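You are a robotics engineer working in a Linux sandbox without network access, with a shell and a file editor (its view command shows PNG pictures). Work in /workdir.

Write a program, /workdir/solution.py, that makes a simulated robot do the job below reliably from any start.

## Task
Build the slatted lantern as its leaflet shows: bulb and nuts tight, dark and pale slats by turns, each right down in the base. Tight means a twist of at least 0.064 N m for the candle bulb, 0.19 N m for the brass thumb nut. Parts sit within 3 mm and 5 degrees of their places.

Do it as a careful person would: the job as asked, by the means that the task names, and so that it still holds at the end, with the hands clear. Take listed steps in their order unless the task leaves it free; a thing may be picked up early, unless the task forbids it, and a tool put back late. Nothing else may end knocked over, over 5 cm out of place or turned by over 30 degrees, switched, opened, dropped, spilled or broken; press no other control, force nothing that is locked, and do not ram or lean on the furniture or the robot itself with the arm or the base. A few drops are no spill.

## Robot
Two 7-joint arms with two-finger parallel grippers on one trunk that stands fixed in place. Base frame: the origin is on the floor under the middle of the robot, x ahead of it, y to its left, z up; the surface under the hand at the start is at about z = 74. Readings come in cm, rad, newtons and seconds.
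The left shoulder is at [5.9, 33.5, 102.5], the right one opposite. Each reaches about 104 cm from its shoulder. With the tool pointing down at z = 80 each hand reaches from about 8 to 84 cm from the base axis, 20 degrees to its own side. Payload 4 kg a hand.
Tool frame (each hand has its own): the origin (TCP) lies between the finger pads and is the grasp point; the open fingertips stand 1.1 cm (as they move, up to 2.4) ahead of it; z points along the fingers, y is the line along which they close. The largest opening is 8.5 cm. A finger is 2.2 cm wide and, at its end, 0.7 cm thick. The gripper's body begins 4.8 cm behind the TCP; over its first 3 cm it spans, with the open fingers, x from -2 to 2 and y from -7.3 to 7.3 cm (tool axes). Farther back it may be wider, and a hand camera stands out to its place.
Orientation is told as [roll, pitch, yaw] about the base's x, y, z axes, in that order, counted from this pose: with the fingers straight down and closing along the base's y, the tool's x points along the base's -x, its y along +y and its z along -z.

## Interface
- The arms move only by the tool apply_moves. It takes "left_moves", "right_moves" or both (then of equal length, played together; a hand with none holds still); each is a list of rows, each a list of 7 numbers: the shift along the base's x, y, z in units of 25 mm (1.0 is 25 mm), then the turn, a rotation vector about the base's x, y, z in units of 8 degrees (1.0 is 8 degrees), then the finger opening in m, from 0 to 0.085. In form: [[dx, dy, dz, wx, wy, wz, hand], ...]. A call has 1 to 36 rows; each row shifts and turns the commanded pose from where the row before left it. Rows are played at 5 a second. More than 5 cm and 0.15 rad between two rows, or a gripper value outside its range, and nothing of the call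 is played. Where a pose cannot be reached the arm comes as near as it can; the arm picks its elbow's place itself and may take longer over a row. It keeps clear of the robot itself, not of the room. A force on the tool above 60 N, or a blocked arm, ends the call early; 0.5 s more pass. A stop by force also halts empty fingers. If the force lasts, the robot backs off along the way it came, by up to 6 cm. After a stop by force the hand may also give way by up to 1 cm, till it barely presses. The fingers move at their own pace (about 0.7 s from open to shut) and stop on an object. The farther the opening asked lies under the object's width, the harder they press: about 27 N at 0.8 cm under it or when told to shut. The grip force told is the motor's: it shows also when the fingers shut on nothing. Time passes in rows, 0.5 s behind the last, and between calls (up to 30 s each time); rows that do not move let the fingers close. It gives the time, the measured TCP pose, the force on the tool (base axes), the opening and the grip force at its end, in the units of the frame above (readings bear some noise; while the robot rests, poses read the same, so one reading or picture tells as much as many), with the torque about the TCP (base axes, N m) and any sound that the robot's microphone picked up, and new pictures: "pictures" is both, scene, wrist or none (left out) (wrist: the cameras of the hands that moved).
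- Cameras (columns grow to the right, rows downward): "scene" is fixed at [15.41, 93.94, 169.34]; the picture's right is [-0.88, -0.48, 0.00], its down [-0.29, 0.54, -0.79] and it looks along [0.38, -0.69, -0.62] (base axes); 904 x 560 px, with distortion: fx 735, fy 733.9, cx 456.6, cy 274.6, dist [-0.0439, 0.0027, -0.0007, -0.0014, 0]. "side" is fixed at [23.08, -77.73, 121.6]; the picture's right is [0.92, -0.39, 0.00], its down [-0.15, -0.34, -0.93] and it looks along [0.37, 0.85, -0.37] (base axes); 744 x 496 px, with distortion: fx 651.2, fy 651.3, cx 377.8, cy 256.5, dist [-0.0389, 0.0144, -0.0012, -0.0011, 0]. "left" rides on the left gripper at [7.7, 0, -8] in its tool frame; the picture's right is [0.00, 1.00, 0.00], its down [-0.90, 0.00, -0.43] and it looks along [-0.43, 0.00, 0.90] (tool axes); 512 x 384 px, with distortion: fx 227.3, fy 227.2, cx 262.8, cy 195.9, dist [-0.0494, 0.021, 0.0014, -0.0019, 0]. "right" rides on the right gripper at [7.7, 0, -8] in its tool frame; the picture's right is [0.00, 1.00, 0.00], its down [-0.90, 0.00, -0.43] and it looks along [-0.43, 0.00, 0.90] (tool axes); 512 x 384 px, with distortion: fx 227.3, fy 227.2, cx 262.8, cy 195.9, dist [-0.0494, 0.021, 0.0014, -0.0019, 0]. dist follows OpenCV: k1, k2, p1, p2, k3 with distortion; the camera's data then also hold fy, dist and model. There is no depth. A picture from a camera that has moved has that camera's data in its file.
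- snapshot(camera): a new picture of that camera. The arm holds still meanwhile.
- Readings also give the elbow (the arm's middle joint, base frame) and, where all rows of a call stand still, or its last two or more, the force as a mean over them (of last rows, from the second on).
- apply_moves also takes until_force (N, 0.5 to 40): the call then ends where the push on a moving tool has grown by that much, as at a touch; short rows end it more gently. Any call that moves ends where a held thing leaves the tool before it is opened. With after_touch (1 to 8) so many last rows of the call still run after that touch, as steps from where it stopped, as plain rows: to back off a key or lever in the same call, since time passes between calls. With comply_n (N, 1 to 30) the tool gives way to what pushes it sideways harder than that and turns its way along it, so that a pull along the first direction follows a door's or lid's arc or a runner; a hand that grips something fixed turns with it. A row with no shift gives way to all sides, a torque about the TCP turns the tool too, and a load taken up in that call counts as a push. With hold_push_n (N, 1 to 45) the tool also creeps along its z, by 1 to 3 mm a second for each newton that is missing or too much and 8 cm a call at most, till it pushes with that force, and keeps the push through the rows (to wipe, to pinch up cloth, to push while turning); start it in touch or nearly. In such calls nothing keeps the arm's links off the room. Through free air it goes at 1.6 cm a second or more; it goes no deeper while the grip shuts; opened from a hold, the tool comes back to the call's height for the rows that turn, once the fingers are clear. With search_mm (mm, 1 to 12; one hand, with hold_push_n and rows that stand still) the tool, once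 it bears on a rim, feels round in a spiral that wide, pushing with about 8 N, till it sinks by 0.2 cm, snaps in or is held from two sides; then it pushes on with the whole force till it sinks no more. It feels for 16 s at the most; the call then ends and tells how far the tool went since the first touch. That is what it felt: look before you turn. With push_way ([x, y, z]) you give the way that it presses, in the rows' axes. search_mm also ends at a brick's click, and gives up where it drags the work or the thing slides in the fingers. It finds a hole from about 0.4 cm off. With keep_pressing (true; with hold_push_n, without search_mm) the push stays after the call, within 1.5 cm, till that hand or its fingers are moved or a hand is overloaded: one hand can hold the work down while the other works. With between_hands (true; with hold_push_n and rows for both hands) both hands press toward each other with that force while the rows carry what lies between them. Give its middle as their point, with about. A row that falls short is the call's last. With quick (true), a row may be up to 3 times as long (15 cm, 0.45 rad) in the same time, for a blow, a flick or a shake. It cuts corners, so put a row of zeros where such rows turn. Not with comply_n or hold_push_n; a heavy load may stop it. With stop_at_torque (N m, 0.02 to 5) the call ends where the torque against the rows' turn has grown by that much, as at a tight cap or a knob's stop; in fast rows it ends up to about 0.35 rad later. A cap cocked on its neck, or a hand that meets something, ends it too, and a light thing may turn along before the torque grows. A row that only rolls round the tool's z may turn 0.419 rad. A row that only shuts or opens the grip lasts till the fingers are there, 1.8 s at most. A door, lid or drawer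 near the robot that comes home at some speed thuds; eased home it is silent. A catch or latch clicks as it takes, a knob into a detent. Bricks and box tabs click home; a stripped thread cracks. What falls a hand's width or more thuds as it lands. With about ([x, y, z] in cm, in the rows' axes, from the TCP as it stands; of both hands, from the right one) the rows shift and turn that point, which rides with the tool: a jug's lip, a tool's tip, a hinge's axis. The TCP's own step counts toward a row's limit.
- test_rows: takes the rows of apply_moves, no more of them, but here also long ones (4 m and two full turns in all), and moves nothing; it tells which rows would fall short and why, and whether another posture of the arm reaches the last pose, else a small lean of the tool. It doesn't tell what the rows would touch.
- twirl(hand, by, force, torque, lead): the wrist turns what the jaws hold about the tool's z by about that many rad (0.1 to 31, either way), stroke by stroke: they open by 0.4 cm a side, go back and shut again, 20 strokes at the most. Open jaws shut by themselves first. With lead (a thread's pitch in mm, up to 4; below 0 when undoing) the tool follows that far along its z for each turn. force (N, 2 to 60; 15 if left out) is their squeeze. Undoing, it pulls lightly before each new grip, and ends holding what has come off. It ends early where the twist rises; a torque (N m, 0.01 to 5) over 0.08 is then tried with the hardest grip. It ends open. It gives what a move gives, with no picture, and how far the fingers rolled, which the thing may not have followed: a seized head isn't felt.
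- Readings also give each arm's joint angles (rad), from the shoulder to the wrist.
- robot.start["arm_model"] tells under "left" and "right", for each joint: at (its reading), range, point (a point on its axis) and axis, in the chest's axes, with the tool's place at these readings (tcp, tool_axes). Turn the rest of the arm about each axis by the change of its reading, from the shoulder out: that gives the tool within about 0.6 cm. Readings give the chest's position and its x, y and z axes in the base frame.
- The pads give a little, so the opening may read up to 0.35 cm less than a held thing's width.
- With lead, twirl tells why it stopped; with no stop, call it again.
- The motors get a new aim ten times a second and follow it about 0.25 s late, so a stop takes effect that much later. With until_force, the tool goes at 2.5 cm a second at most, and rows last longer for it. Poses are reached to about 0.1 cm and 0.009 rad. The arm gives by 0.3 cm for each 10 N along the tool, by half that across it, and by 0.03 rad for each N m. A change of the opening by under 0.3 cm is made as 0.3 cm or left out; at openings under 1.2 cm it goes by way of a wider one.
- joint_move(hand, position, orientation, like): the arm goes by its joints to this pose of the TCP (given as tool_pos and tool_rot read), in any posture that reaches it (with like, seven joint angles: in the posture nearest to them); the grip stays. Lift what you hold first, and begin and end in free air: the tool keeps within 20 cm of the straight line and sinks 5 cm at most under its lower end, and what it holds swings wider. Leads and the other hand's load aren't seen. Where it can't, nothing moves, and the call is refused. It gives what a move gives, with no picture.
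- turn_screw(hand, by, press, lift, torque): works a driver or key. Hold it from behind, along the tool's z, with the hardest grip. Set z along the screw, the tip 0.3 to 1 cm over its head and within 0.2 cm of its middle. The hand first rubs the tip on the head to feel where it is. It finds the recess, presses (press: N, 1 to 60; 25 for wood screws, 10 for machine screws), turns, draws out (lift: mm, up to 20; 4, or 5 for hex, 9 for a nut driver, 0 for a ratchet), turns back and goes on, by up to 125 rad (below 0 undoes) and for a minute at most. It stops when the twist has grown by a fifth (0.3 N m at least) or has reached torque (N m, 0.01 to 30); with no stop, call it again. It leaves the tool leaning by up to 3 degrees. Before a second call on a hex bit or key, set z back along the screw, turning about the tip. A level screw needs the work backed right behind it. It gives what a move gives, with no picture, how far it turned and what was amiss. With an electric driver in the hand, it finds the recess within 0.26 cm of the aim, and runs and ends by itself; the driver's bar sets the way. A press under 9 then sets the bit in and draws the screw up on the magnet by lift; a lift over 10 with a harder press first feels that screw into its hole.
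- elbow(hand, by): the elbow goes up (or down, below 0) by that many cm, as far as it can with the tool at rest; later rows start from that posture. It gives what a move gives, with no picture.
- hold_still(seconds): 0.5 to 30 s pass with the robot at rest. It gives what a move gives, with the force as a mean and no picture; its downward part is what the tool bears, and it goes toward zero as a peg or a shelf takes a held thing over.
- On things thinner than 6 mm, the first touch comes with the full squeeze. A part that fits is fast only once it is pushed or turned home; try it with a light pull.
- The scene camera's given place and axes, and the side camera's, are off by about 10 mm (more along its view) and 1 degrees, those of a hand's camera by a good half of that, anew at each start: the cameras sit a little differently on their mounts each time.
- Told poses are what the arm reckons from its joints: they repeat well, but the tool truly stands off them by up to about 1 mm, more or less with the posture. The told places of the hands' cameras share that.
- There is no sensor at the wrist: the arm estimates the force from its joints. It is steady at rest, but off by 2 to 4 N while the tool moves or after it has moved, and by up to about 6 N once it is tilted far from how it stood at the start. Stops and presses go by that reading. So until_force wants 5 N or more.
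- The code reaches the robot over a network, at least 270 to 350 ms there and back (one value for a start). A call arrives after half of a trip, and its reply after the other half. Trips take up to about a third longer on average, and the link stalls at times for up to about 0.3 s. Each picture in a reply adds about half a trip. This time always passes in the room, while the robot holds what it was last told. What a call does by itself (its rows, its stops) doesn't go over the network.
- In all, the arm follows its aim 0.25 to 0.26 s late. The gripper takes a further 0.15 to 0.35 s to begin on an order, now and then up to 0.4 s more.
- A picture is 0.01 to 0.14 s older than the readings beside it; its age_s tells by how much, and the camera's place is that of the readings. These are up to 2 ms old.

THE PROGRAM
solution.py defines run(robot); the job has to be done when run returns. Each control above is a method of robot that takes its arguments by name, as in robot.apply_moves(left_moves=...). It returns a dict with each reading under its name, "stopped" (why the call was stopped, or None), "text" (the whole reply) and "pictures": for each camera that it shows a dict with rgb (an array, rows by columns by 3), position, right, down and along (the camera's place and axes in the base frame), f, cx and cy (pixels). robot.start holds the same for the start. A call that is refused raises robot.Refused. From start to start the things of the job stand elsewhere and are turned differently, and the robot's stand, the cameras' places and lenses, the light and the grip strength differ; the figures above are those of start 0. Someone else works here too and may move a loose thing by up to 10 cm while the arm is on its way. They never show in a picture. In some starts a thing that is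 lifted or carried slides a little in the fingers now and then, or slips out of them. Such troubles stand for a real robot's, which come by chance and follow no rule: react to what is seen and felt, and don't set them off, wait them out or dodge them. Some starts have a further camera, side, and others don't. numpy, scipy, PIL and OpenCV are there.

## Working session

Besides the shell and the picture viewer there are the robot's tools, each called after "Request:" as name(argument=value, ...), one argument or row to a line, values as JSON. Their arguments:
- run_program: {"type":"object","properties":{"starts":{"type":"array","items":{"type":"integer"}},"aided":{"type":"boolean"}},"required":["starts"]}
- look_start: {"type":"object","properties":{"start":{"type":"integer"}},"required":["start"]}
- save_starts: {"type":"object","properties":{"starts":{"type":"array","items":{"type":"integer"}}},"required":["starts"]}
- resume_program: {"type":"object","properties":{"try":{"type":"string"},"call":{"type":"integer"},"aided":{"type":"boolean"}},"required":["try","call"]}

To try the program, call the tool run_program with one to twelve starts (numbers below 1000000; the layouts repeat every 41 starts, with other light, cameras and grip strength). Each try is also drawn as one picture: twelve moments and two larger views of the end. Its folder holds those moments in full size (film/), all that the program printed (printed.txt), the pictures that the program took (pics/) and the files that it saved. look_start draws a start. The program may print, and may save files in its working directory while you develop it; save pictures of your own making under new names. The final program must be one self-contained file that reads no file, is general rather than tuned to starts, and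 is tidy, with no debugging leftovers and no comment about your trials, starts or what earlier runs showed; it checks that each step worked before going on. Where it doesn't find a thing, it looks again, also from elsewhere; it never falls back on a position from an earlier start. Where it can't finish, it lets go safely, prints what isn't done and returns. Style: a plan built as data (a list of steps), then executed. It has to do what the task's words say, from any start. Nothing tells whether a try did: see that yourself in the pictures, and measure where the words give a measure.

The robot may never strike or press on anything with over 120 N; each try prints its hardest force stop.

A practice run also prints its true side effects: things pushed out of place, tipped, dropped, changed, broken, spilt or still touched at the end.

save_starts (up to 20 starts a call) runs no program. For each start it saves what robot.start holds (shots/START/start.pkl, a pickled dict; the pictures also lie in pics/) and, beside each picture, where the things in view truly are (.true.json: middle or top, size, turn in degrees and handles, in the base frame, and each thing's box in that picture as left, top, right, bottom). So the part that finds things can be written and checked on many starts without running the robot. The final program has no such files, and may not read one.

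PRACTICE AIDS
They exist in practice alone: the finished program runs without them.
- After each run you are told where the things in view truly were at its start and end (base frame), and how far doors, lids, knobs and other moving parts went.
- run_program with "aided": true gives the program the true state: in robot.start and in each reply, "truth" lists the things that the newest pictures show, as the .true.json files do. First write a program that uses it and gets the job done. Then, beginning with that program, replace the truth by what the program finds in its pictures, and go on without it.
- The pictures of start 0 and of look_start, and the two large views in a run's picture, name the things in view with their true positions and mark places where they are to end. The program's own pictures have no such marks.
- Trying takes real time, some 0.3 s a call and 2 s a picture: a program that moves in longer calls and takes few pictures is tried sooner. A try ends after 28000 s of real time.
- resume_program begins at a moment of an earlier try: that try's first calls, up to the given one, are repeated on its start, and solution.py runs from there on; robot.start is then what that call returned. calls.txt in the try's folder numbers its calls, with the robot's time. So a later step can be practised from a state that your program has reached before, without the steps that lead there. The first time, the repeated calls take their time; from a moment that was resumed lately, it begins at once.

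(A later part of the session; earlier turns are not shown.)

Request:
run_program(
  starts=[173,174,175,158,160,161,139,140,141,143],
)

```text
start 173: the program ran to its end; ended at 1945 s after 792 calls; force stops 0; side effects: none; picture: runs/039_start173/film.png
truly, at the start (base frame, cm): brass collar middle [73.3, 16.3, 75.9], turned 69.0 degrees; opal shade middle [62.0, 15.0, 80.7], turned -173.0 degrees; top frame middle [72.5, 33.0, 76.9], turned -90.0 degrees; corner sleeve middle [58.5, 40.0, 81.7], turned -90.0 degrees; corner sleeve middle [58.5, 34.5, 81.7], turned -90.0 degrees; corner sleeve middle [58.5, 29.0, 81.7], turned -90.0 degrees; corner sleeve middle [58.5, 23.5, 81.7], turned -90.0 degrees; dark slat middle [56.0, -21.3, 84.4], turned 0.0 degrees; pale slat middle [65.0, -26.3, 84.4], turned 0.0 degrees; dark slat middle [56.0, -31.3, 84.4], turned 0.0 degrees; pale slat middle [56.0, -26.3, 84.4], turned 0.0 degrees; dark slat middle [65.0, -36.3, 84.4], turned 0.0 degrees; pale slat middle [65.0, -21.3, 84.4], turned 0.0 degrees; dark slat middle [65.0, -31.3, 84.4], turned 0.0 degrees; pale slat middle [56.0, -36.3, 84.4], turned 0.0 degrees; candle bulb middle [61.5, -13.5, 79.8], turned -90.0 degrees
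truly, at the end (base frame, cm): brass collar middle [67.1, 0.9, 78.3], turned 24.0 degrees; opal shade middle [67.1, 0.8, 83.4], turned -158.0 degrees; top frame middle [67.2, 1.0, 91.1], turned -90.0 degrees; corner sleeve middle [61.2, -4.9, 84.1], turned -106.0 degrees; corner sleeve middle [61.4, 6.8, 84.1], turned -98.0 degrees; corner sleeve middle [72.9, -4.9, 84.1], turned -122.0 degrees; corner sleeve middle [73.0, 6.8, 84.1], turned -121.0 degrees; dark slat middle [69.1, 6.8, 85.0], turned 0.0 degrees; pale slat middle [65.2, 6.8, 85.0], turned 0.0 degrees; dark slat middle [65.2, -4.8, 85.0], turned 0.0 degrees; pale slat middle [69.0, -4.8, 85.0], turned 0.0 degrees; dark slat middle [61.3, 2.9, 85.0], turned 90.0 degrees; pale slat middle [73.0, 2.9, 85.0], turned 90.0 degrees; dark slat middle [72.9, -0.9, 85.0], turned 90.0 degrees; pale slat middle [61.4, -0.9, 85.0], turned 90.0 degrees; candle bulb middle [67.1, 0.9, 83.0], turned -69.0 degrees
The bulb bears 0.10 N m.
The nut bears 0.40 N m.
The nut bears 0.23 N m.
The nut bears 0.23 N m.
The nut bears 0.32 N m.
The lantern is built.
END call 792 t=1944.7 real 6317 pics 226

start 174: the program ran to its end; ended at 1802 s after 710 calls; force stops 0; side effects: none; picture: runs/039_start174/film.png
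truly, at the start (base frame, cm): brass collar middle [66.7, 8.7, 75.9], turned -77.0 degrees; opal shade middle [53.6, 19.8, 80.7], turned -96.0 degrees; top frame middle [72.5, 23.0, 76.9], turned -90.0 degrees; corner sleeve middle [58.5, 30.0, 81.7], turned -90.0 degrees; corner sleeve middle [58.5, 24.5, 81.7], turned -90.0 degrees; corner sleeve middle [58.5, 19.0, 81.7], turned -90.0 degrees; corner sleeve middle [58.5, 13.5, 81.7], turned -90.0 degrees; dark slat middle [56.0, -31.3, 84.4], turned 0.0 degrees; pale slat middle [65.0, -36.3, 84.4], turned 0.0 degrees; dark slat middle [56.0, -41.3, 84.4], turned 0.0 degrees; pale slat middle [56.0, -36.3, 84.4], turned 0.0 degrees; dark slat middle [65.0, -46.3, 84.4], turned 0.0 degrees; pale slat middle [65.0, -31.3, 84.4], turned 0.0 degrees; dark slat middle [65.0, -41.3, 84.4], turned 0.0 degrees; pale slat middle [56.0, -46.3, 84.4], turned 0.0 degrees; candle bulb middle [61.5, -23.5, 79.8], turned -90.0 degrees
truly, at the end (base frame, cm): brass collar middle [67.0, -9.0, 78.3], turned -94.0 degrees; opal shade middle [67.0, -9.0, 83.4], turned -128.0 degrees; top frame middle [67.0, -9.0, 91.1], turned -91.0 degrees; corner sleeve middle [61.2, -14.7, 84.1], turned -122.0 degrees; corner sleeve middle [61.3, -3.1, 84.1], turned -137.0 degrees; corner sleeve middle [72.7, -15.0, 84.1], turned -123.0 degrees; corner sleeve middle [72.9, -3.4, 84.1], turned -122.0 degrees; dark slat middle [69.0, -3.2, 85.0], turned -1.0 degrees; pale slat middle [65.2, -3.2, 85.0], turned -1.0 degrees; dark slat middle [65.0, -14.8, 85.0], turned -1.0 degrees; pale slat middle [68.8, -14.8, 85.0], turned -1.0 degrees; dark slat middle [61.2, -7.0, 85.0], turned 89.0 degrees; pale slat middle [72.8, -7.2, 85.0], turned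 89.0 degrees; dark slat middle [72.7, -11.0, 85.0], turned 89.0 degrees; pale slat middle [61.2, -10.9, 85.0], turned 89.0 degrees; candle bulb middle [67.0, -9.0, 83.0], turned -71.0 degrees
The bulb bears 0.10 N m.
The nut bears 0.28 N m.
The nut bears 0.23 N m.
nut onto the near left rod: the thumb nut is not where it was
The nut bears 0.25 N m.
The nut bears 0.31 N m.
The lantern is built.
END call 710 t=1801.9 real 5640 pics 221

start 175: the program ran to its end; ended at 2053 s after 783 calls; force stops 0; side effects: none; picture: runs/039_start175/film.png
truly, at the start (base frame, cm): brass collar middle [76.0, 17.0, 75.9], turned -90.0 degrees; opal shade middle [52.0, 18.6, 80.7], turned 131.0 degrees; top frame middle [72.5, 33.0, 76.9], turned -90.0 degrees; corner sleeve middle [58.5, 40.0, 81.7], turned -90.0 degrees; corner sleeve middle [58.5, 34.5, 81.7], turned -90.0 degrees; corner sleeve middle [58.5, 29.0, 81.7], turned -90.0 degrees; corner sleeve middle [58.5, 23.5, 81.7], turned -90.0 degrees; dark slat middle [56.0, -21.3, 84.4], turned 0.0 degrees; pale slat middle [65.0, -26.3, 84.4], turned 0.0 degrees; dark slat middle [56.0, -31.3, 84.4], turned 0.0 degrees; pale slat middle [56.0, -26.3, 84.4], turned 0.0 degrees; dark slat middle [65.0, -36.3, 84.4], turned 0.0 degrees; pale slat middle [65.0, -21.3, 84.4], turned 0.0 degrees; dark slat middle [65.0, -31.3, 84.4], turned 0.0 degrees; pale slat middle [56.0, -36.3, 84.4], turned 0.0 degrees; candle bulb middle [63.0, -16.8, 79.5], turned 41.0 degrees
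truly, at the end (base frame, cm): brass collar middle [66.9, 1.0, 78.3], turned -103.0 degrees; opal shade middle [66.9, 1.1, 83.4], turned 125.0 degrees; top frame middle [66.9, 1.0, 91.1], turned -91.0 degrees; corner sleeve middle [61.1, -4.7, 84.1], turned -111.0 degrees; corner sleeve middle [61.2, 6.8, 84.1], turned -97.0 degrees; corner sleeve middle [72.6, -4.9, 84.1], turned -124.0 degrees; corner sleeve middle [72.8, 6.8, 84.1], turned -91.0 degrees; dark slat middle [68.9, 6.8, 85.0], turned -1.0 degrees; pale slat middle [65.1, 6.8, 85.0], turned -1.0 degrees; dark slat middle [65.0, -4.8, 85.0], turned -1.0 degrees; pale slat middle [68.8, -4.9, 85.0], turned -1.0 degrees; dark slat middle [61.1, 3.0, 85.0], turned 89.0 degrees; pale slat middle [72.7, 2.9, 85.0], turned 89.0 degrees; dark slat middle [72.7, -1.0, 85.0], turned 89.0 degrees; pale slat middle [61.1, -0.8, 85.0], turned 89.0 degrees; candle bulb middle [67.0, 1.0, 83.0], turned -101.0 degrees
The bulb bears 0.10 N m.
nut onto the far left rod: the left arm stopped: stopped in row 5 (left hand): the held thing left the tool; the commanded pose is now the measured one
The nut bears 0.31 N m.
nut onto the far right rod: the right arm stopped: stopped in row 6 (right hand): the held thing left the tool; the commanded pose is now the measured one
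The nut bears 0.37 N m.
The nut bears 0.29 N m.
The nut bears 0.35 N m.
The lantern is built.
END call 783 t=2052.4 real 6282 pics 246

start 158: the program ran to its end; ended at 2121 s after 815 calls; force stops 0; side effects: none; picture: runs/039_start158/film.png
truly, at the start (base frame, cm): brass collar middle [71.2, 26.0, 75.9], turned 6.0 degrees; opal shade middle [52.0, 38.2, 80.7], turned -83.0 degrees; top frame middle [72.5, 43.0, 76.9], turned -90.0 degrees; corner sleeve middle [58.5, 50.0, 81.7], turned -90.0 degrees; corner sleeve middle [58.5, 44.5, 81.7], turned -90.0 degrees; corner sleeve middle [58.5, 39.0, 81.7], turned -90.0 degrees; corner sleeve middle [58.5, 33.5, 81.7], turned -90.0 degrees; dark slat middle [56.0, -11.3, 84.4], turned 0.0 degrees; pale slat middle [65.0, -16.3, 84.4], turned 0.0 degrees; dark slat middle [56.0, -21.3, 84.4], turned 0.0 degrees; pale slat middle [56.0, -16.3, 84.4], turned 0.0 degrees; dark slat middle [65.0, -26.3, 84.4], turned 0.0 degrees; pale slat middle [65.0, -11.3, 84.4], turned 0.0 degrees; dark slat middle [65.0, -21.3, 84.4], turned 0.0 degrees; pale slat middle [56.0, -26.3, 84.4], turned 0.0 degrees; candle bulb middle [60.7, -7.4, 77.0], turned 178.0 degrees
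truly, at the end (base frame, cm): brass collar middle [67.1, 11.0, 78.3], turned 9.0 degrees; opal shade middle [67.0, 11.0, 83.4], turned -98.0 degrees; top frame middle [67.0, 11.0, 91.1], turned 179.0 degrees; corner sleeve middle [61.3, 16.9, 84.1], turned -126.0 degrees; corner sleeve middle [61.1, 5.3, 84.1], turned -120.0 degrees; corner sleeve middle [72.7, 5.1, 84.1], turned -103.0 degrees; corner sleeve middle [72.9, 16.7, 84.1], turned -94.0 degrees; dark slat middle [72.8, 9.0, 85.0], turned -91.0 degrees; pale slat middle [68.8, 5.2, 85.0], turned -1.0 degrees; dark slat middle [65.0, 5.3, 85.0], turned -1.0 degrees; pale slat middle [65.2, 16.9, 85.0], turned -1.0 degrees; dark slat middle [61.2, 13.0, 85.0], turned 89.0 degrees; pale slat middle [72.8, 12.8, 85.0], turned 88.0 degrees; dark slat middle [69.0, 16.8, 85.0], turned -1.0 degrees; pale slat middle [61.1, 9.2, 85.0], turned 89.0 degrees; brass thumb nut middle [61.2, 5.3, 92.3], turned 59.0 degrees
The bulb bears 0.10 N m.
The nut bears 0.39 N m.
The nut bears 0.36 N m.
The nut bears 0.38 N m.
The nut bears 0.43 N m.
pale slat into the far side: the right arm stopped: the arm fell short
pale slat into the far side: the right arm stopped: the arm fell short
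The lantern is built.
END call 815 t=2120.4 real 6244 pics 248

start 160: the program ran to its end; ended at 1994 s after 788 calls; force stops 0; side effects: none; picture: runs/039_start160/film.png
truly, at the start (base frame, cm): brass collar middle [59.9, 22.6, 75.9], turned 82.0 degrees; opal shade middle [66.9, 21.8, 80.7], turned -91.0 degrees; top frame middle [72.5, 38.0, 76.9], turned -90.0 degrees; corner sleeve middle [58.5, 45.0, 81.7], turned -90.0 degrees; corner sleeve middle [58.5, 39.5, 81.7], turned -90.0 degrees; corner sleeve middle [58.5, 34.0, 81.7], turned -90.0 degrees; corner sleeve middle [58.5, 28.5, 81.7], turned -90.0 degrees; dark slat middle [56.0, -16.3, 84.4], turned 0.0 degrees; pale slat middle [65.0, -21.3, 84.4], turned 0.0 degrees; dark slat middle [56.0, -26.3, 84.4], turned 0.0 degrees; pale slat middle [56.0, -21.3, 84.4], turned 0.0 degrees; dark slat middle [65.0, -31.3, 84.4], turned 0.0 degrees; pale slat middle [65.0, -16.3, 84.4], turned 0.0 degrees; dark slat middle [65.0, -26.3, 84.4], turned 0.0 degrees; pale slat middle [56.0, -31.3, 84.4], turned 0.0 degrees; candle bulb middle [61.5, -8.5, 79.8], turned -90.0 degrees
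truly, at the end (base frame, cm): brass collar middle [67.0, 5.9, 78.3], turned 36.0 degrees; opal shade middle [67.1, 5.9, 83.4], turned -121.0 degrees; top frame middle [67.0, 5.9, 91.1], turned 179.0 degrees; corner sleeve middle [61.1, 0.2, 84.1], turned -135.0 degrees; corner sleeve middle [61.3, 11.8, 84.1], turned -102.0 degrees; corner sleeve middle [72.7, 0.0, 84.1], turned -122.0 degrees; corner sleeve middle [72.9, 11.6, 84.1], turned -111.0 degrees; dark slat middle [72.8, 3.9, 85.0], turned -91.0 degrees; pale slat middle [65.2, 11.7, 85.0], turned -1.0 degrees; dark slat middle [65.0, 0.1, 85.0], turned -1.0 degrees; pale slat middle [68.8, 0.1, 85.0], turned -1.0 degrees; dark slat middle [61.2, 7.9, 85.0], turned 89.0 degrees; pale slat middle [72.9, 7.7, 85.0], turned 89.0 degrees; dark slat middle [69.0, 11.7, 85.0], turned -1.0 degrees; pale slat middle [61.2, 4.1, 85.0], turned 89.0 degrees; candle bulb middle [67.0, 5.9, 83.0], turned -43.0 degrees
The bulb bears 0.10 N m.
nut onto the far left rod: the thumb nut is not where it was
The nut bears 0.32 N m.
The nut bears 0.27 N m.
The nut bears 0.32 N m.
The nut bears 0.32 N m.
pale slat into the far side: the right arm stopped: the arm fell short
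pale slat into the far side: the pale slat is not seen in its place
The lantern is built.
END call 788 t=1994.0 real 6275 pics 243

start 161: the program ran to its end; ended at 2053 s after 822 calls; force stops 0; side effects: none; picture: runs/039_start161/film.png
truly, at the start (base frame, cm): brass collar middle [73.5, 15.4, 75.9], turned -28.0 degrees; opal shade middle [64.5, 17.9, 80.7], turned -108.0 degrees; top frame middle [72.5, 33.0, 76.9], turned -90.0 degrees; corner sleeve middle [58.5, 40.0, 81.7], turned -90.0 degrees; corner sleeve middle [58.5, 34.5, 81.7], turned -90.0 degrees; corner sleeve middle [58.5, 29.0, 81.7], turned -90.0 degrees; corner sleeve middle [58.5, 23.5, 81.7], turned -90.0 degrees; dark slat middle [56.0, -21.3, 84.4], turned 0.0 degrees; pale slat middle [65.0, -26.3, 84.4], turned 0.0 degrees; dark slat middle [56.0, -31.3, 84.4], turned 0.0 degrees; pale slat middle [56.0, -26.3, 84.4], turned 0.0 degrees; dark slat middle [65.0, -36.3, 84.4], turned 0.0 degrees; pale slat middle [65.0, -21.3, 84.4], turned 0.0 degrees; dark slat middle [65.0, -31.3, 84.4], turned 0.0 degrees; pale slat middle [56.0, -36.3, 84.4], turned 0.0 degrees; candle bulb middle [61.5, -13.5, 79.8], turned -90.0 degrees
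truly, at the end (base frame, cm): brass collar middle [66.9, 1.1, 78.3], turned -41.0 degrees; opal shade middle [67.1, 1.1, 83.4], turned -111.0 degrees; top frame middle [66.9, 1.1, 91.1], turned -91.0 degrees; corner sleeve middle [61.1, -4.7, 84.1], turned -106.0 degrees; corner sleeve middle [61.2, 6.9, 84.1], turned -100.0 degrees; corner sleeve middle [72.7, -4.8, 84.1], turned -121.0 degrees; corner sleeve middle [72.8, 6.8, 84.1], turned -93.0 degrees; dark slat middle [69.0, 6.8, 85.0], turned -1.0 degrees; pale slat middle [65.1, 6.8, 85.0], turned -1.0 degrees; dark slat middle [65.0, -4.7, 85.0], turned -1.0 degrees; pale slat middle [68.8, -4.8, 85.0], turned -1.0 degrees; dark slat middle [61.2, 3.1, 85.0], turned 89.0 degrees; pale slat middle [72.8, 2.9, 85.0], turned 89.0 degrees; dark slat middle [72.7, -1.0, 85.0], turned 89.0 degrees; pale slat middle [61.2, -0.8, 85.0], turned 89.0 degrees; candle bulb middle [67.0, 1.0, 83.0], turned -76.0 degrees
collar over the socket: the brass collar has turned in the fingers
The bulb bears 0.10 N m.
nut onto the far left rod: the thumb nut is not where it was
The nut bears 0.50 N m.
The nut bears 0.37 N m.
The nut bears 0.24 N m.
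The nut bears 0.32 N m.
The lantern is built.
END call 822 t=2052.4 real 6548 pics 249

start 139: the program ran to its end; ended at 2239 s after 893 calls; force stops 0; side effects: none; picture: runs/039_start139/film.png
truly, at the start (base frame, cm): brass collar middle [75.7, 24.9, 75.9], turned 93.0 degrees; opal shade middle [52.7, 33.3, 80.7], turned 164.0 degrees; top frame middle [72.5, 38.0, 76.9], turned -90.0 degrees; corner sleeve middle [58.5, 45.0, 81.7], turned -90.0 degrees; corner sleeve middle [58.5, 39.5, 81.7], turned -90.0 degrees; corner sleeve middle [58.5, 34.0, 81.7], turned -90.0 degrees; corner sleeve middle [58.5, 28.5, 81.7], turned -90.0 degrees; dark slat middle [56.0, -16.3, 84.4], turned 0.0 degrees; pale slat middle [65.0, -21.3, 84.4], turned 0.0 degrees; dark slat middle [56.0, -26.3, 84.4], turned 0.0 degrees; pale slat middle [56.0, -21.3, 84.4], turned 0.0 degrees; dark slat middle [65.0, -31.3, 84.4], turned 0.0 degrees; pale slat middle [65.0, -16.3, 84.4], turned 0.0 degrees; dark slat middle [65.0, -26.3, 84.4], turned 0.0 degrees; pale slat middle [56.0, -31.3, 84.4], turned 0.0 degrees; candle bulb middle [64.9, -11.5, 79.5], turned -115.0 degrees
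truly, at the end (base frame, cm): brass collar middle [66.9, 6.0, 78.3], turned 54.0 degrees; opal shade middle [67.0, 6.0, 83.4], turned 149.0 degrees; top frame middle [67.0, 5.9, 91.1], turned 179.0 degrees; corner sleeve middle [61.1, 0.3, 84.1], turned 21.0 degrees; corner sleeve middle [61.2, 11.9, 84.1], turned -98.0 degrees; corner sleeve middle [72.7, 0.1, 84.1], turned -124.0 degrees; corner sleeve middle [72.8, 11.7, 84.1], turned -106.0 degrees; dark slat middle [69.0, 11.8, 85.0], turned -1.0 degrees; pale slat middle [65.1, 11.8, 85.0], turned -1.0 degrees; dark slat middle [65.0, 0.2, 85.0], turned -1.0 degrees; pale slat middle [68.8, 0.1, 85.0], turned -1.0 degrees; dark slat middle [61.2, 7.9, 85.0], turned 89.0 degrees; pale slat middle [72.8, 7.8, 85.0], turned 89.0 degrees; dark slat middle [72.8, 4.0, 85.0], turned 89.0 degrees; pale slat middle [61.2, 4.2, 85.0], turned 89.0 degrees; candle bulb middle [67.0, 6.0, 83.0], turned -84.0 degrees
The bulb bears 0.10 N m.
sleeve onto the near right rod: the left arm stopped: stopped in row 5 (left hand): the held thing left the tool; the commanded pose is now the measured one
The nut bears 0.26 N m.
The nut bears 0.27 N m.
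The nut bears 0.33 N m.
The nut bears 0.30 N m.
dark slat into the near side: the right arm stopped: stopped in row 4 (right hand): the held thing left the tool; the commanded pose is now the measured one
pale slat into the far side: the pale slat is not seen in its place
The lantern is built.
END call 893 t=2238.7 real 6778 pics 277

start 140: the program ran to its end; ended at 2043 s after 825 calls; force stops 0; side effects: none; picture: runs/039_start140/film.png
truly, at the start (base frame, cm): brass collar middle [70.4, 16.7, 75.9], turned -121.0 degrees; opal shade middle [51.3, 24.8, 80.7], turned -86.0 degrees; top frame middle [72.5, 33.0, 76.9], turned -90.0 degrees; corner sleeve middle [58.5, 40.0, 81.7], turned -90.0 degrees; corner sleeve middle [58.5, 34.5, 81.7], turned -90.0 degrees; corner sleeve middle [58.5, 29.0, 81.7], turned -90.0 degrees; corner sleeve middle [58.5, 23.5, 81.7], turned -90.0 degrees; dark slat middle [56.0, -21.3, 84.4], turned 0.0 degrees; pale slat middle [65.0, -26.3, 84.4], turned 0.0 degrees; dark slat middle [56.0, -31.3, 84.4], turned 0.0 degrees; pale slat middle [56.0, -26.3, 84.4], turned 0.0 degrees; dark slat middle [65.0, -36.3, 84.4], turned 0.0 degrees; pale slat middle [65.0, -21.3, 84.4], turned 0.0 degrees; dark slat middle [65.0, -31.3, 84.4], turned 0.0 degrees; pale slat middle [56.0, -36.3, 84.4], turned 0.0 degrees; candle bulb middle [61.5, -13.5, 79.8], turned -90.0 degrees
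truly, at the end (base frame, cm): brass collar middle [67.1, 1.1, 78.3], turned 119.0 degrees; opal shade middle [67.1, 1.2, 83.4], turned -87.0 degrees; top frame middle [67.1, 1.1, 91.1], turned -90.0 degrees; corner sleeve middle [61.2, -4.6, 84.1], turned -110.0 degrees; corner sleeve middle [61.3, 6.9, 84.1], turned -104.0 degrees; corner sleeve middle [72.8, -4.8, 84.1], turned -123.0 degrees; corner sleeve middle [73.0, 6.9, 84.1], turned -92.0 degrees; dark slat middle [69.0, 6.9, 85.0], turned -1.0 degrees; pale slat middle [65.2, 6.9, 85.0], turned -1.0 degrees; dark slat middle [65.1, -4.7, 85.0], turned -1.0 degrees; pale slat middle [68.9, -4.7, 85.0], turned -1.0 degrees; dark slat middle [61.3, 3.0, 85.0], turned 89.0 degrees; pale slat middle [72.8, 2.9, 85.0], turned 90.0 degrees; dark slat middle [72.8, -0.9, 85.0], turned 90.0 degrees; pale slat middle [61.3, -0.8, 85.0], turned 90.0 degrees; candle bulb middle [67.0, 1.1, 83.0], turned -71.0 degrees
collar over the socket: the brass collar is not where it was
The bulb bears 0.10 N m.
The nut bears 0.37 N m.
The nut bears 0.49 N m.
The nut bears 0.26 N m.
The nut bears 0.37 N m.
pale slat into the right side: the pale slat is not where it was
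The lantern is built.
END call 825 t=2042.4 real 6729 pics 254

start 141: the program ran to its end; ended at 1818 s after 703 calls; force stops 0; side effects: none; picture: runs/039_start141/film.png
truly, at the start (base frame, cm): brass collar middle [76.0, 17.0, 75.9], turned -90.0 degrees; opal shade middle [68.6, 20.9, 80.7], turned 18.0 degrees; top frame middle [72.5, 33.0, 76.9], turned -90.0 degrees; corner sleeve middle [58.5, 40.0, 81.7], turned -90.0 degrees; corner sleeve middle [58.5, 34.5, 81.7], turned -90.0 degrees; corner sleeve middle [58.5, 29.0, 81.7], turned -90.0 degrees; corner sleeve middle [58.5, 23.5, 81.7], turned -90.0 degrees; dark slat middle [56.0, -21.3, 84.4], turned 0.0 degrees; pale slat middle [65.0, -26.3, 84.4], turned 0.0 degrees; dark slat middle [56.0, -31.3, 84.4], turned 0.0 degrees; pale slat middle [56.0, -26.3, 84.4], turned 0.0 degrees; dark slat middle [65.0, -36.3, 84.4], turned 0.0 degrees; pale slat middle [65.0, -21.3, 84.4], turned 0.0 degrees; dark slat middle [65.0, -31.3, 84.4], turned 0.0 degrees; pale slat middle [56.0, -36.3, 84.4], turned 0.0 degrees; candle bulb middle [63.1, -16.8, 79.5], turned 156.0 degrees
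truly, at the end (base frame, cm): brass collar middle [67.1, 1.1, 78.3], turned -106.0 degrees; opal shade middle [67.1, 1.0, 83.4], turned 3.0 degrees; top frame middle [67.0, 1.0, 91.1], turned -91.0 degrees; corner sleeve middle [61.1, -4.6, 84.1], turned -106.0 degrees; corner sleeve middle [61.4, 6.9, 84.1], turned -99.0 degrees; corner sleeve middle [72.8, -4.9, 84.1], turned -123.0 degrees; corner sleeve middle [72.9, 6.6, 84.1], turned -95.0 degrees; dark slat middle [69.0, 6.8, 85.0], turned -1.0 degrees; pale slat middle [68.8, -4.8, 85.0], turned -1.0 degrees; dark slat middle [65.0, -4.8, 85.0], turned -1.0 degrees; pale slat middle [65.3, 6.9, 85.0], turned -1.0 degrees; dark slat middle [61.3, 3.0, 85.0], turned 89.0 degrees; pale slat middle [72.8, 2.8, 85.0], turned 89.0 degrees; dark slat middle [72.8, -1.0, 85.0], turned 89.0 degrees; pale slat middle [61.2, -0.8, 85.0], turned 89.0 degrees; candle bulb middle [67.0, 1.0, 83.0], turned -112.0 degrees
The bulb bears 0.10 N m.
The nut bears 0.27 N m.
The nut bears 0.39 N m.
The nut bears 0.42 N m.
The nut bears 0.28 N m.
The lantern is built.
END call 703 t=1817.4 real 6259 pics 204

start 143: the program ran to its end; ended at 2036 s after 826 calls; force stops 0; side effects: none; picture: runs/039_start143/film.png
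truly, at the start (base frame, cm): brass collar middle [75.7, 15.1, 75.9], turned 3.0 degrees; opal shade middle [67.7, 16.1, 80.7], turned -67.0 degrees; top frame middle [72.5, 33.0, 76.9], turned -90.0 degrees; corner sleeve middle [58.5, 40.0, 81.7], turned -90.0 degrees; corner sleeve middle [58.5, 34.5, 81.7], turned -90.0 degrees; corner sleeve middle [58.5, 29.0, 81.7], turned -90.0 degrees; corner sleeve middle [58.5, 23.5, 81.7], turned -90.0 degrees; dark slat middle [56.0, -21.3, 84.4], turned 0.0 degrees; pale slat middle [65.0, -26.3, 84.4], turned 0.0 degrees; dark slat middle [56.0, -31.3, 84.4], turned 0.0 degrees; pale slat middle [56.0, -26.3, 84.4], turned 0.0 degrees; dark slat middle [65.0, -36.3, 84.4], turned 0.0 degrees; pale slat middle [65.0, -21.3, 84.4], turned 0.0 degrees; dark slat middle [65.0, -31.3, 84.4], turned 0.0 degrees; pale slat middle [56.0, -36.3, 84.4], turned 0.0 degrees; candle bulb middle [61.5, -13.5, 79.8], turned -90.0 degrees
truly, at the end (base frame, cm): brass collar middle [67.1, 1.0, 78.3], turned -27.0 degrees; opal shade middle [67.0, 1.1, 83.4], turned -83.0 degrees; top frame middle [67.0, 0.9, 91.1], turned -90.0 degrees; corner sleeve middle [61.1, -4.7, 84.1], turned -107.0 degrees; corner sleeve middle [61.2, 6.9, 84.1], turned -103.0 degrees; corner sleeve middle [72.7, -4.9, 84.1], turned -126.0 degrees; corner sleeve middle [72.9, 6.7, 84.1], turned -122.0 degrees; dark slat middle [69.0, 6.7, 85.0], turned -1.0 degrees; pale slat middle [68.8, -4.9, 85.0], turned 0.0 degrees; dark slat middle [65.0, -4.8, 85.0], turned -1.0 degrees; pale slat middle [65.2, 6.7, 85.0], turned -1.0 degrees; dark slat middle [61.3, 2.9, 85.0], turned 90.0 degrees; pale slat middle [72.8, 2.8, 85.0], turned 89.0 degrees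; dark slat middle [72.8, -1.0, 85.0], turned 90.0 degrees; pale slat middle [61.2, -0.9, 85.0], turned 89.0 degrees; candle bulb middle [67.0, 1.0, 83.0], turned -70.0 degrees
The bulb bears 0.10 N m.
The nut bears 0.34 N m.
The nut bears 0.30 N m.
The nut bears 0.51 N m.
The nut bears 0.30 N m.
dark slat into the far side: the dark slat is not where it was
pale slat into the far side: the pale slat is not where it was
pale slat into the left side: the pale slat is not where it was
pale slat into the right side: the pale slat is not where it was
The lantern is built.
END call 826 t=2035.6 real 6255 pics 264
```

```bash
cd /workdir/dev; cat ends.py; python ends.py 039; for s in 158 160; do ./lg 039_start$s 22 22 | cut -c1-170; done
```

```text
import sys,glob
from PIL import Image, ImageDraw
ims=[]
for d in [d for a in sys.argv[1:] for d in sorted(glob.glob(f'/workdir/runs/{a}*'))]:
    im=Image.open(sorted(glob.glob(d+'/film/*'))[-1]).convert('RGB'); w,h=im.size
    im=im.crop((int(w*.3),int(h*.36),int(w*.7),int(h*.9))); im=im.resize((480,int(480*im.size[1]/im.size[0])),Image.BICUBIC)
    ImageDraw.Draw(im).text((3,3),d.split('/')[-1],fill=(255,255,0)); ims.append(im)
C=min(4,len(ims)); H=max(i.size[1] for i in ims); S=Image.new('RGB',(480*C,H*((len(ims)+C-1)//C)))
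for k,i in enumerate(ims): S.paste(i,(480*(k%C),H*(k//C)))
S.save('/workdir/v/ends.png')
STEP 22 call 637 t=1708.1 real 5267: pale slat into the far side
 pick 637 right [63.82 -11.21 93.46] yaw 0 lean 67 open 2.3 cost 3.52
 sight 640 r pale slat: [65.53 -11.24 75.58] ax [-0.2 1.6] hd 0.0 moved [0.3 0.24 0.] 0.7deg merit 0.58 seen 0.49
pale slat into the far side: the right arm stopped: the arm fell short
 RECOVER 649 False
pale slat into the far side: the right arm stopped: the arm fell short
 RECOVER 656 True
 sight 664 r pale slat: [64.88 -11.41 95.26] ax [-0.9 -0.4] hd -0.2 moved [-0.18 -0.08 -0.09] 0.7deg merit 0.66 seen 0.77
 watch 665 [64.78 -0.22 98.96] yaw -90 lean 20
 sight 668 lr pale slat: [64.99 -11.73 79.48] ax [-1.4 0.3] hd -0.2 moved [-0.14 -0.04 -0.04] 0.7deg merit 0.73 seen 1.61 | frame off [-0.07 0.01 0.01] 0.0
 steer 673 x5 miss [-0.07 -0.04 0.06] ax [-0.18 -0.18] tool [63.49 -11.6 97.65] yaw -0 lean 69
 lower 674 short -0.14 miss [-0.11 -0.04] f [2.1 0.3 0.2] op 0.48 
 sight 676 lr pale slat: [65.21 -11.5 75.47] ax [-1.8 -0.4] hd -0.5 moved [0.06 0.07 -0.02] 0.3deg merit 0.81 seen 1.42 | frame off [-0.03 -0.01 0.01] 0.0
 survey lantern [67.26 11.1 77.63] ax [0. 0.] hd -1.2
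 pick 704 right [63.76 -11.15 93.45] yaw 0 lean 67 open 2.3 cost 3.68
 sight 707 r pale slat: [65.32 -11.45 75.58] ax [-0.2 0.8] hd -0.4 moved [0.05 -0.02 0.] 0.2deg merit 0.68 seen 0.45
 sight 714 r pale slat: [73.2 12.55 95.23] ax [-0.2 0.7] hd 89.2 moved [0.05 -0.17 -0.08] 0.7deg merit 0.67 seen 0.77
 watch 715 [62.13 15.67 105.54] yaw -15 lean 20
 sight 718 lr pale slat: [73.39 12.47 92.12] ax [-0.3 0.7] hd 89.0 moved [0.07 -0.17 0.03] 0.2deg merit 0.68 seen 1.49 | frame off [-0.06 -0. 0.01] 0.1
 steer 721 x3 miss [0.02 -0.04 0.08] ax [0.08 0.28] tool [72.84 11.69 110.26] yaw 89 lean 67
 sight 723 lr pale slat: [72.95 12.93 92.19] ax [0. -0.] hd 89.1 moved [-0.11 0.09 -0.13] 0.4deg merit 0.67 seen 1.51 | frame off [-0.04 -0.01 0.01] 0.1
 steer 724 x1 miss [0.03 -0.01 -0.1] ax [0.2 -0.] tool [72.97 11.62 110.21] yaw 89 lean 67
 lower 726 short 0.26 miss [-0.14 0.06] f [-3.1 0.7 4.7] op 0.52 
 sight 728 lr pale slat: [73.01 13.28 76.38] ax [-0.1 -2.2] hd 88.9 moved [0.05 0.34 -0.01] 2.1deg merit 0.26 seen 0.44 | frame off [-0.04 -0.02 0.] 0.1
 sight 732 lr pale slat: [73.13 12.83 76.16] ax [-0.2 0.1] hd 88.8 moved [0.02 -0.04 0.03] 0.2deg merit 0.30 seen 0.64 | frame off [-0.07 0. 0.01] 0.1
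STEP 23 call 732 t=1929.3 real 5770: pale slat into the left side
 pick 732 left [55.64 -16.11 94.37] yaw -0 lean 25 open 2.3 cost 2.07
 sight 736 l pale slat: [56.28 -16.29 75.7] ax [0.1 0.8] hd -0.4 moved [0.02 -0.08 0.] 0.5deg merit 0.30 seen 0.89
 sight 742 l pale slat: [65.56 16.66 95.25] ax [-0.6 0.7] hd 178.5 moved [-0.03 -0.15 -0.06] 0.3deg merit 0.69 seen 1.00
 watch 743 [65.53 6.96 99.14] yaw 90 lean 35
 sight 746 lr pale slat: [65.59 16.99 91.88] ax [-0.8 -0.2] hd 178.6 moved [0.09 0.13 -0.24] 0.5deg merit 0.70 seen 1.54 | frame off [-0.07 0.02 0.02] 0.0
 steer 751 x5 miss [-0.03 0.04 0.03] ax [-0.26 0.16] tool [64.6 17.08 111.36] yaw -1 lean 25
 lower 753 short -0.09 miss [0.11 -0.1] f [3.1 -3.3 8.3] op 0.48 
 sight 755 lr pale slat: [65.64 16.89 76.06] ax [-1. 0.3] hd 178.6 moved [0.04 0.07 0.02] 0.2deg merit 0.58 seen 0.60 | frame off [-0.07 0.02 0.02] -0.0
 sight 759 lr pale slat: [65.53 16.89 76.12] ax [-0.3 0.4] hd 179.3 moved [0.05 -0.03 -0.02] 0.6deg merit 0.69 seen 0.75 | frame off [-0.07 0.03 0.02] 0.1
STEP 24 call 759 t=1988.6 real 5938: pale slat into the right side
 pick 759 right [64.34 -15.7 94.14] yaw 1 lean 35 open 2.3 cost 1.20
 sight 762 r pale slat: [65.23 -16.43 75.62] ax [-0. 2.4] hd -0.2 moved [0. 0.09 -0.] 0.1deg merit 0.79 seen 0.89
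 sight 770 r pale slat: [69.18 5.27 95.2] ax [-0.6 -0.2] hd -1.4 moved [0.07 -0.05 -0.05] 0.2deg merit 0.79 seen 1.00
 watch 771 [69.16 20.29 101.9] yaw -90 lean 35
 sight 774 lr pale slat: [69.19 5.06 92.28] ax [-0.4 0.4] hd -1.1 moved [-0.05 -0.03 0.06] 0.4deg merit 0.83 seen 1.75 | frame off [-0.07 -0.03 0.01] 0.1
 steer 777 x3 miss [-0.05 0.03 0.11] ax [0.18 0.01] tool [68.08 5.28 110.84] yaw -1 lean 35
 lower 779 short 0.06 miss [-0.04 0.01] f [-0.8 -0.4 5.] op 0.48 
 sight 781 lr pale slat: [69.21 5.3 76.27] ax [-0.6 -0.2] hd -1.8 moved [0.19 0.04 0.07] 0.6deg merit 0.12 seen 0.54 | frame off [-0.06 -0.02 0.01] 0.2
 sight 785 lr pale slat: [69.07 5.22 76.27] ax [-0.1 0.] hd -1.2 moved [0.02 -0.03 0.13] 0.1deg merit 0.12 seen 0.70 | frame off [-0.07 -0.03 0.01] 0.1
STEP 25 call 785 t=2046.7 real 6085: pale slat into the near side
 pick 785 right [55.52 -26.2 94.04] yaw -1 lean 34 open 2.3 cost 1.88
 sight 787 r pale slat: [56.38 -26.3 75.5] ax [0.6 1.9] hd -0.6 moved [0.2 -0.25 0.01] 2.3deg merit 0.58 seen 0.82
 sight 794 r pale slat: [61.64 8.97 95.25] ax [-0.1 0.5] hd -90.7 moved [0.05 -0.19 -0.01] 0.6deg merit 0.77 seen 1.00
 watch 796 [51.9 11.64 99.17] yaw -15 lean 35
 sight 799 lr pale slat: [61.6 8.92 92.96] ax [-0.5 -0.7] hd -90.7 moved [0.19 -0.21 0.71] 1.3deg merit 0.69 seen 1.54 | frame off [-0.05 0.01 0.02] 0.1
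 steer 803 x4 miss [0. -0.03 -0.04] ax [-0.04 0.17] tool [61.13 9.08 109.97] yaw 89 lean 34
 sight 805 lr pale slat: [61.36 9.21 92.23] ax [-0.1 0.1] hd -91.8 moved [-0.03 -0.05 0.03] 0.5deg merit 0.65 seen 1.57 | frame off [-0.04 0.01 0.02] 0.1
 steer 805 x0 miss [-0.03 -0.05 -0.01] ax [0.04 0.05] tool [61.13 9.08 109.97] yaw 89 lean 34
 lower 807 short 0.71 miss [-0.02 0.] f [0.3 1.8 0.8] op 0.48 TOUCH
 sight 809 lr pale slat: [61.14 9.28 76.86] ax [0.8 -0.] hd -91.7 moved [-0.28 0.01 0.01] 1.1deg merit 0.63 seen 0.86 | frame off [-0.02 0.01 0.01] 0.1
 sight 813 lr pale slat: [61.27 9.22 76.] ax [0.2 -0.] hd -91.9 moved [-0.17 -0.05 -0.14] 0.8deg merit 0.64 seen 1.04 | frame off [-0.07 0.01 0.02] 0.1
STEP 26 call 813 t=2108.1 real 6232: hands clear
The lantern is built.
END call 815 t=2120.4 real 6244 pics 248
STEP 22 call 647 t=1669.2 real 5463: pale slat into the far side
 pick 647 right [63.57 -16.23 93.44] yaw 1 lean 67 open 2.3 cost 2.51
 sight 650 r pale slat: [64.33 -16.45 75.55] ax [0.3 1.8] hd -0.2 moved [-0.56 0.19 0.01] 0.6deg merit 0.40 seen 0.41
pale slat into the far side: the right arm stopped: the arm fell short
 RECOVER 659 False
 sight 667 r pale slat: [72.77 8.52 95.32] ax [0. -3.] hd 88.7 moved [0.02 0.93 0.09] 2.9deg merit 0.45 seen 0.74
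 sight 669 r pale slat: [72.75 8.09 95.25] ax [-0. -1.6] hd 88.9 moved [-0.02 0.41 0.02] 1.2deg merit 0.49 seen 0.77
 watch 670 [61.67 11.06 105.66] yaw -15 lean 20
 sight 673 lr pale slat: [72.68 7.43 92.22] ax [0.6 2.2] hd 88.7 moved [-0.02 -0.71 -0.11] 3.7deg merit 0.60 seen 1.43 | frame off [0.05 -0.04 0.01] -0.1
 steer 675 x2 miss [0.04 0.03 -0.01] ax [0.29 -0.06] tool [73.03 5.7 110.17] yaw 89 lean 67
 lower 677 short 0.61 miss [0.02 0.02] f [-1.7 2.7 0.9] op 0.49 TOUCH
 sight 679 lr pale slat: [72.86 7.64 76.8] ax [0.4 -0.5] hd 88.9 moved [0.09 -0.02 0.04] 0.2deg merit 0.24 seen 0.38 | frame off [0.03 -0.04 0.01] -0.2
 sight 683 lr pale slat: [72.77 7.73 76.13] ax [0.1 -0.6] hd 88.1 moved [-0. 0.09 -0.02] 0.9deg merit 0.19 seen 0.61 | frame off [0.05 -0.02 0.] 0.0
pale slat into the far side: the pale slat is not seen in its place
 RECOVER 683 False
 survey lantern [66.95 5.82 77.65] ax [0. 0.] hd -1.1
STEP 23 call 709 t=1812.9 real 5800: pale slat into the left side
 pick 709 right [64.07 -20.87 94.11] yaw 1 lean 35 open 2.3 cost 1.85
 sight 712 r pale slat: [64.94 -21.59 75.59] ax [0.2 2.5] hd 0.3 moved [0.04 0.08 -0.] 0.3deg merit 0.72 seen 0.82
 sight 719 r pale slat: [65.28 11.74 95.18] ax [-0. -0.1] hd 178.9 moved [0.06 0.1 -0.01] 0.2deg merit 0.66 seen 1.00
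 watch 720 [67.71 21.58 99.32] yaw -105 lean 35
 sight 723 lr pale slat: [65.13 11.63 92.41] ax [-0.3 0.] hd 178.6 moved [-0.06 -0.16 0.08] 0.6deg merit 0.70 seen 1.55 | frame off [0.05 -0.03 -0.] -0.0
 steer 724 x1 miss [0.04 -0.05 -0.03] ax [0.03 0.26] tool [64.65 11.65 110.74] yaw -1 lean 34
 lower 726 short 0.09 miss [0.05 -0.02] f [-1.7 0.5 3.4] op 0.49 
 sight 728 lr pale slat: [65.05 11.53 76.17] ax [0.8 0.2] hd 178.8 moved [-0.15 -0.12 -0.07] 0.8deg merit 0.62 seen 0.84 | frame off [0.05 -0.05 0.01] -0.1
 sight 732 lr pale slat: [65.07 11.65 76.21] ax [0.3 -0.1] hd 179.2 moved [-0.08 -0.02 0.06] 0.3deg merit 0.69 seen 1.02 | frame off [0.04 -0.05 0.01] -0.0
STEP 24 call 732 t=1874.7 real 5964: pale slat into the right side
 pick 732 right [55.43 -21.34 94.14] yaw 0 lean 24 open 2.3 cost 1.13
 sight 734 r pale slat: [56.34 -21.32 75.47] ax [0.6 1.6] hd 0.1 moved [0.47 0.03 0.01] 1.6deg merit 0.42 seen 0.81
 sight 741 r pale slat: [68.55 -0.06 95.13] ax [0.9 0.2] hd -1.2 moved [-0.32 -0.01 -0.11] 0.9deg merit 0.72 seen 1.00
 watch 742 [68.58 15.21 102.02] yaw -90 lean 35
 sight 745 lr pale slat: [68.21 0.02 93.12] ax [-0.2 -0.3] hd -1.0 moved [-0.19 -0.06 0.96] 1.2deg merit 0.73 seen 1.64 | frame off [0.07 -0.05 0.01] 0.1
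 steer 747 x2 miss [-0.01 -0.03 -0.04] ax [0.1 0.06] tool [68.94 -0.13 110.06] yaw -1 lean 24
 sight 749 lr pale slat: [68.86 -0.03 92.27] ax [0.1 -0.3] hd -1.4 moved [0.06 0.05 0.06] 0.4deg merit 0.76 seen 1.67 | frame off [0.06 -0.03 0.] 0.0
 steer 750 x1 miss [-0.04 -0. 0.13] ax [-0.18 -0.17] tool [68.82 -0.13 110.17] yaw -1 lean 24
 lower 752 short 0.78 miss [0.11 0.09] f [0.4 1.7 -1.3] op 0.49 TOUCH
 sight 754 lr pale slat: [68.57 0.01 76.92] ax [0.9 -0.4] hd -1.5 moved [-0.26 -0.08 -0.01] 1.0deg merit 0.12 seen 0.59 | frame off [0.05 -0.03 0.] 0.1
 sight 758 lr pale slat: [68.65 -0.01 76.17] ax [0.3 -0.2] hd -1.2 moved [-0.07 -0.01 0.02] 0.1deg merit 0.12 seen 0.72 | frame off [0.05 -0.05 0.] 0.0
STEP 25 call 758 t=1918.7 real 6103: pale slat into the near side
 pick 758 right [55.48 -31.34 94.15] yaw 1 lean 24 open 2.3 cost 1.66
 sight 760 r pale slat: [55.86 -31.25 75.48] ax [1.1 -0.1] hd 0.7 moved [0.05 0.07 0.] 0.2deg merit 0.28 seen 0.89
 sight 767 r pale slat: [60.92 4.29 95.21] ax [0.2 -1.] hd -91.0 moved [-0.15 0.29 0.] 0.9deg merit 0.71 seen 1.00
 watch 769 [51.35 6.95 99.26] yaw -15 lean 35
 sight 772 lr pale slat: [60.84 4.05 92.06] ax [0.7 -1.] hd -91.0 moved [0.02 -0.14 -0.23] 0.2deg merit 0.71 seen 1.55 | frame off [0.04 -0.02 0.01] -0.0
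 steer 775 x3 miss [0.01 -0.02 0.02] ax [-0.21 -0.14] tool [61.18 3.49 111.17] yaw 89 lean 24
 sight 777 lr pale slat: [61.08 3.98 92.29] ax [0.1 -0.4] hd -91.4 moved [-0.07 -0.03 0.03] 0.4deg merit 0.62 seen 1.54 | frame off [0.04 -0.02 0.01] 0.0
 steer 778 x1 miss [0.02 -0.01 -0.02] ax [0. -0.33] tool [61.29 3.52 111.11] yaw 89 lean 24
 lower 780 short -0.23 miss [0.07 0.05] f [0.3 3.9 0.8] op 0.49 
 sight 782 lr pale slat: [60.87 4.13 76.06] ax [1. -0.6] hd -91.3 moved [-0.31 0.04 0.14] 0.9deg merit 0.64 seen 0.86 | frame off [0.02 -0.05 0.01] -0.0
 sight 786 lr pale slat: [61.03 4.1 75.99] ax [0.4 -0.2] hd -91.3 moved [-0.08 0.05 -0.16] 0.4deg merit 0.59 seen 1.06 | frame off [0.03 -0.04 0.01] 0.0
STEP 26 call 786 t=1981.5 real 6265: hands clear
The lantern is built.
END call 788 t=1994.0 real 6275 pics 243
```

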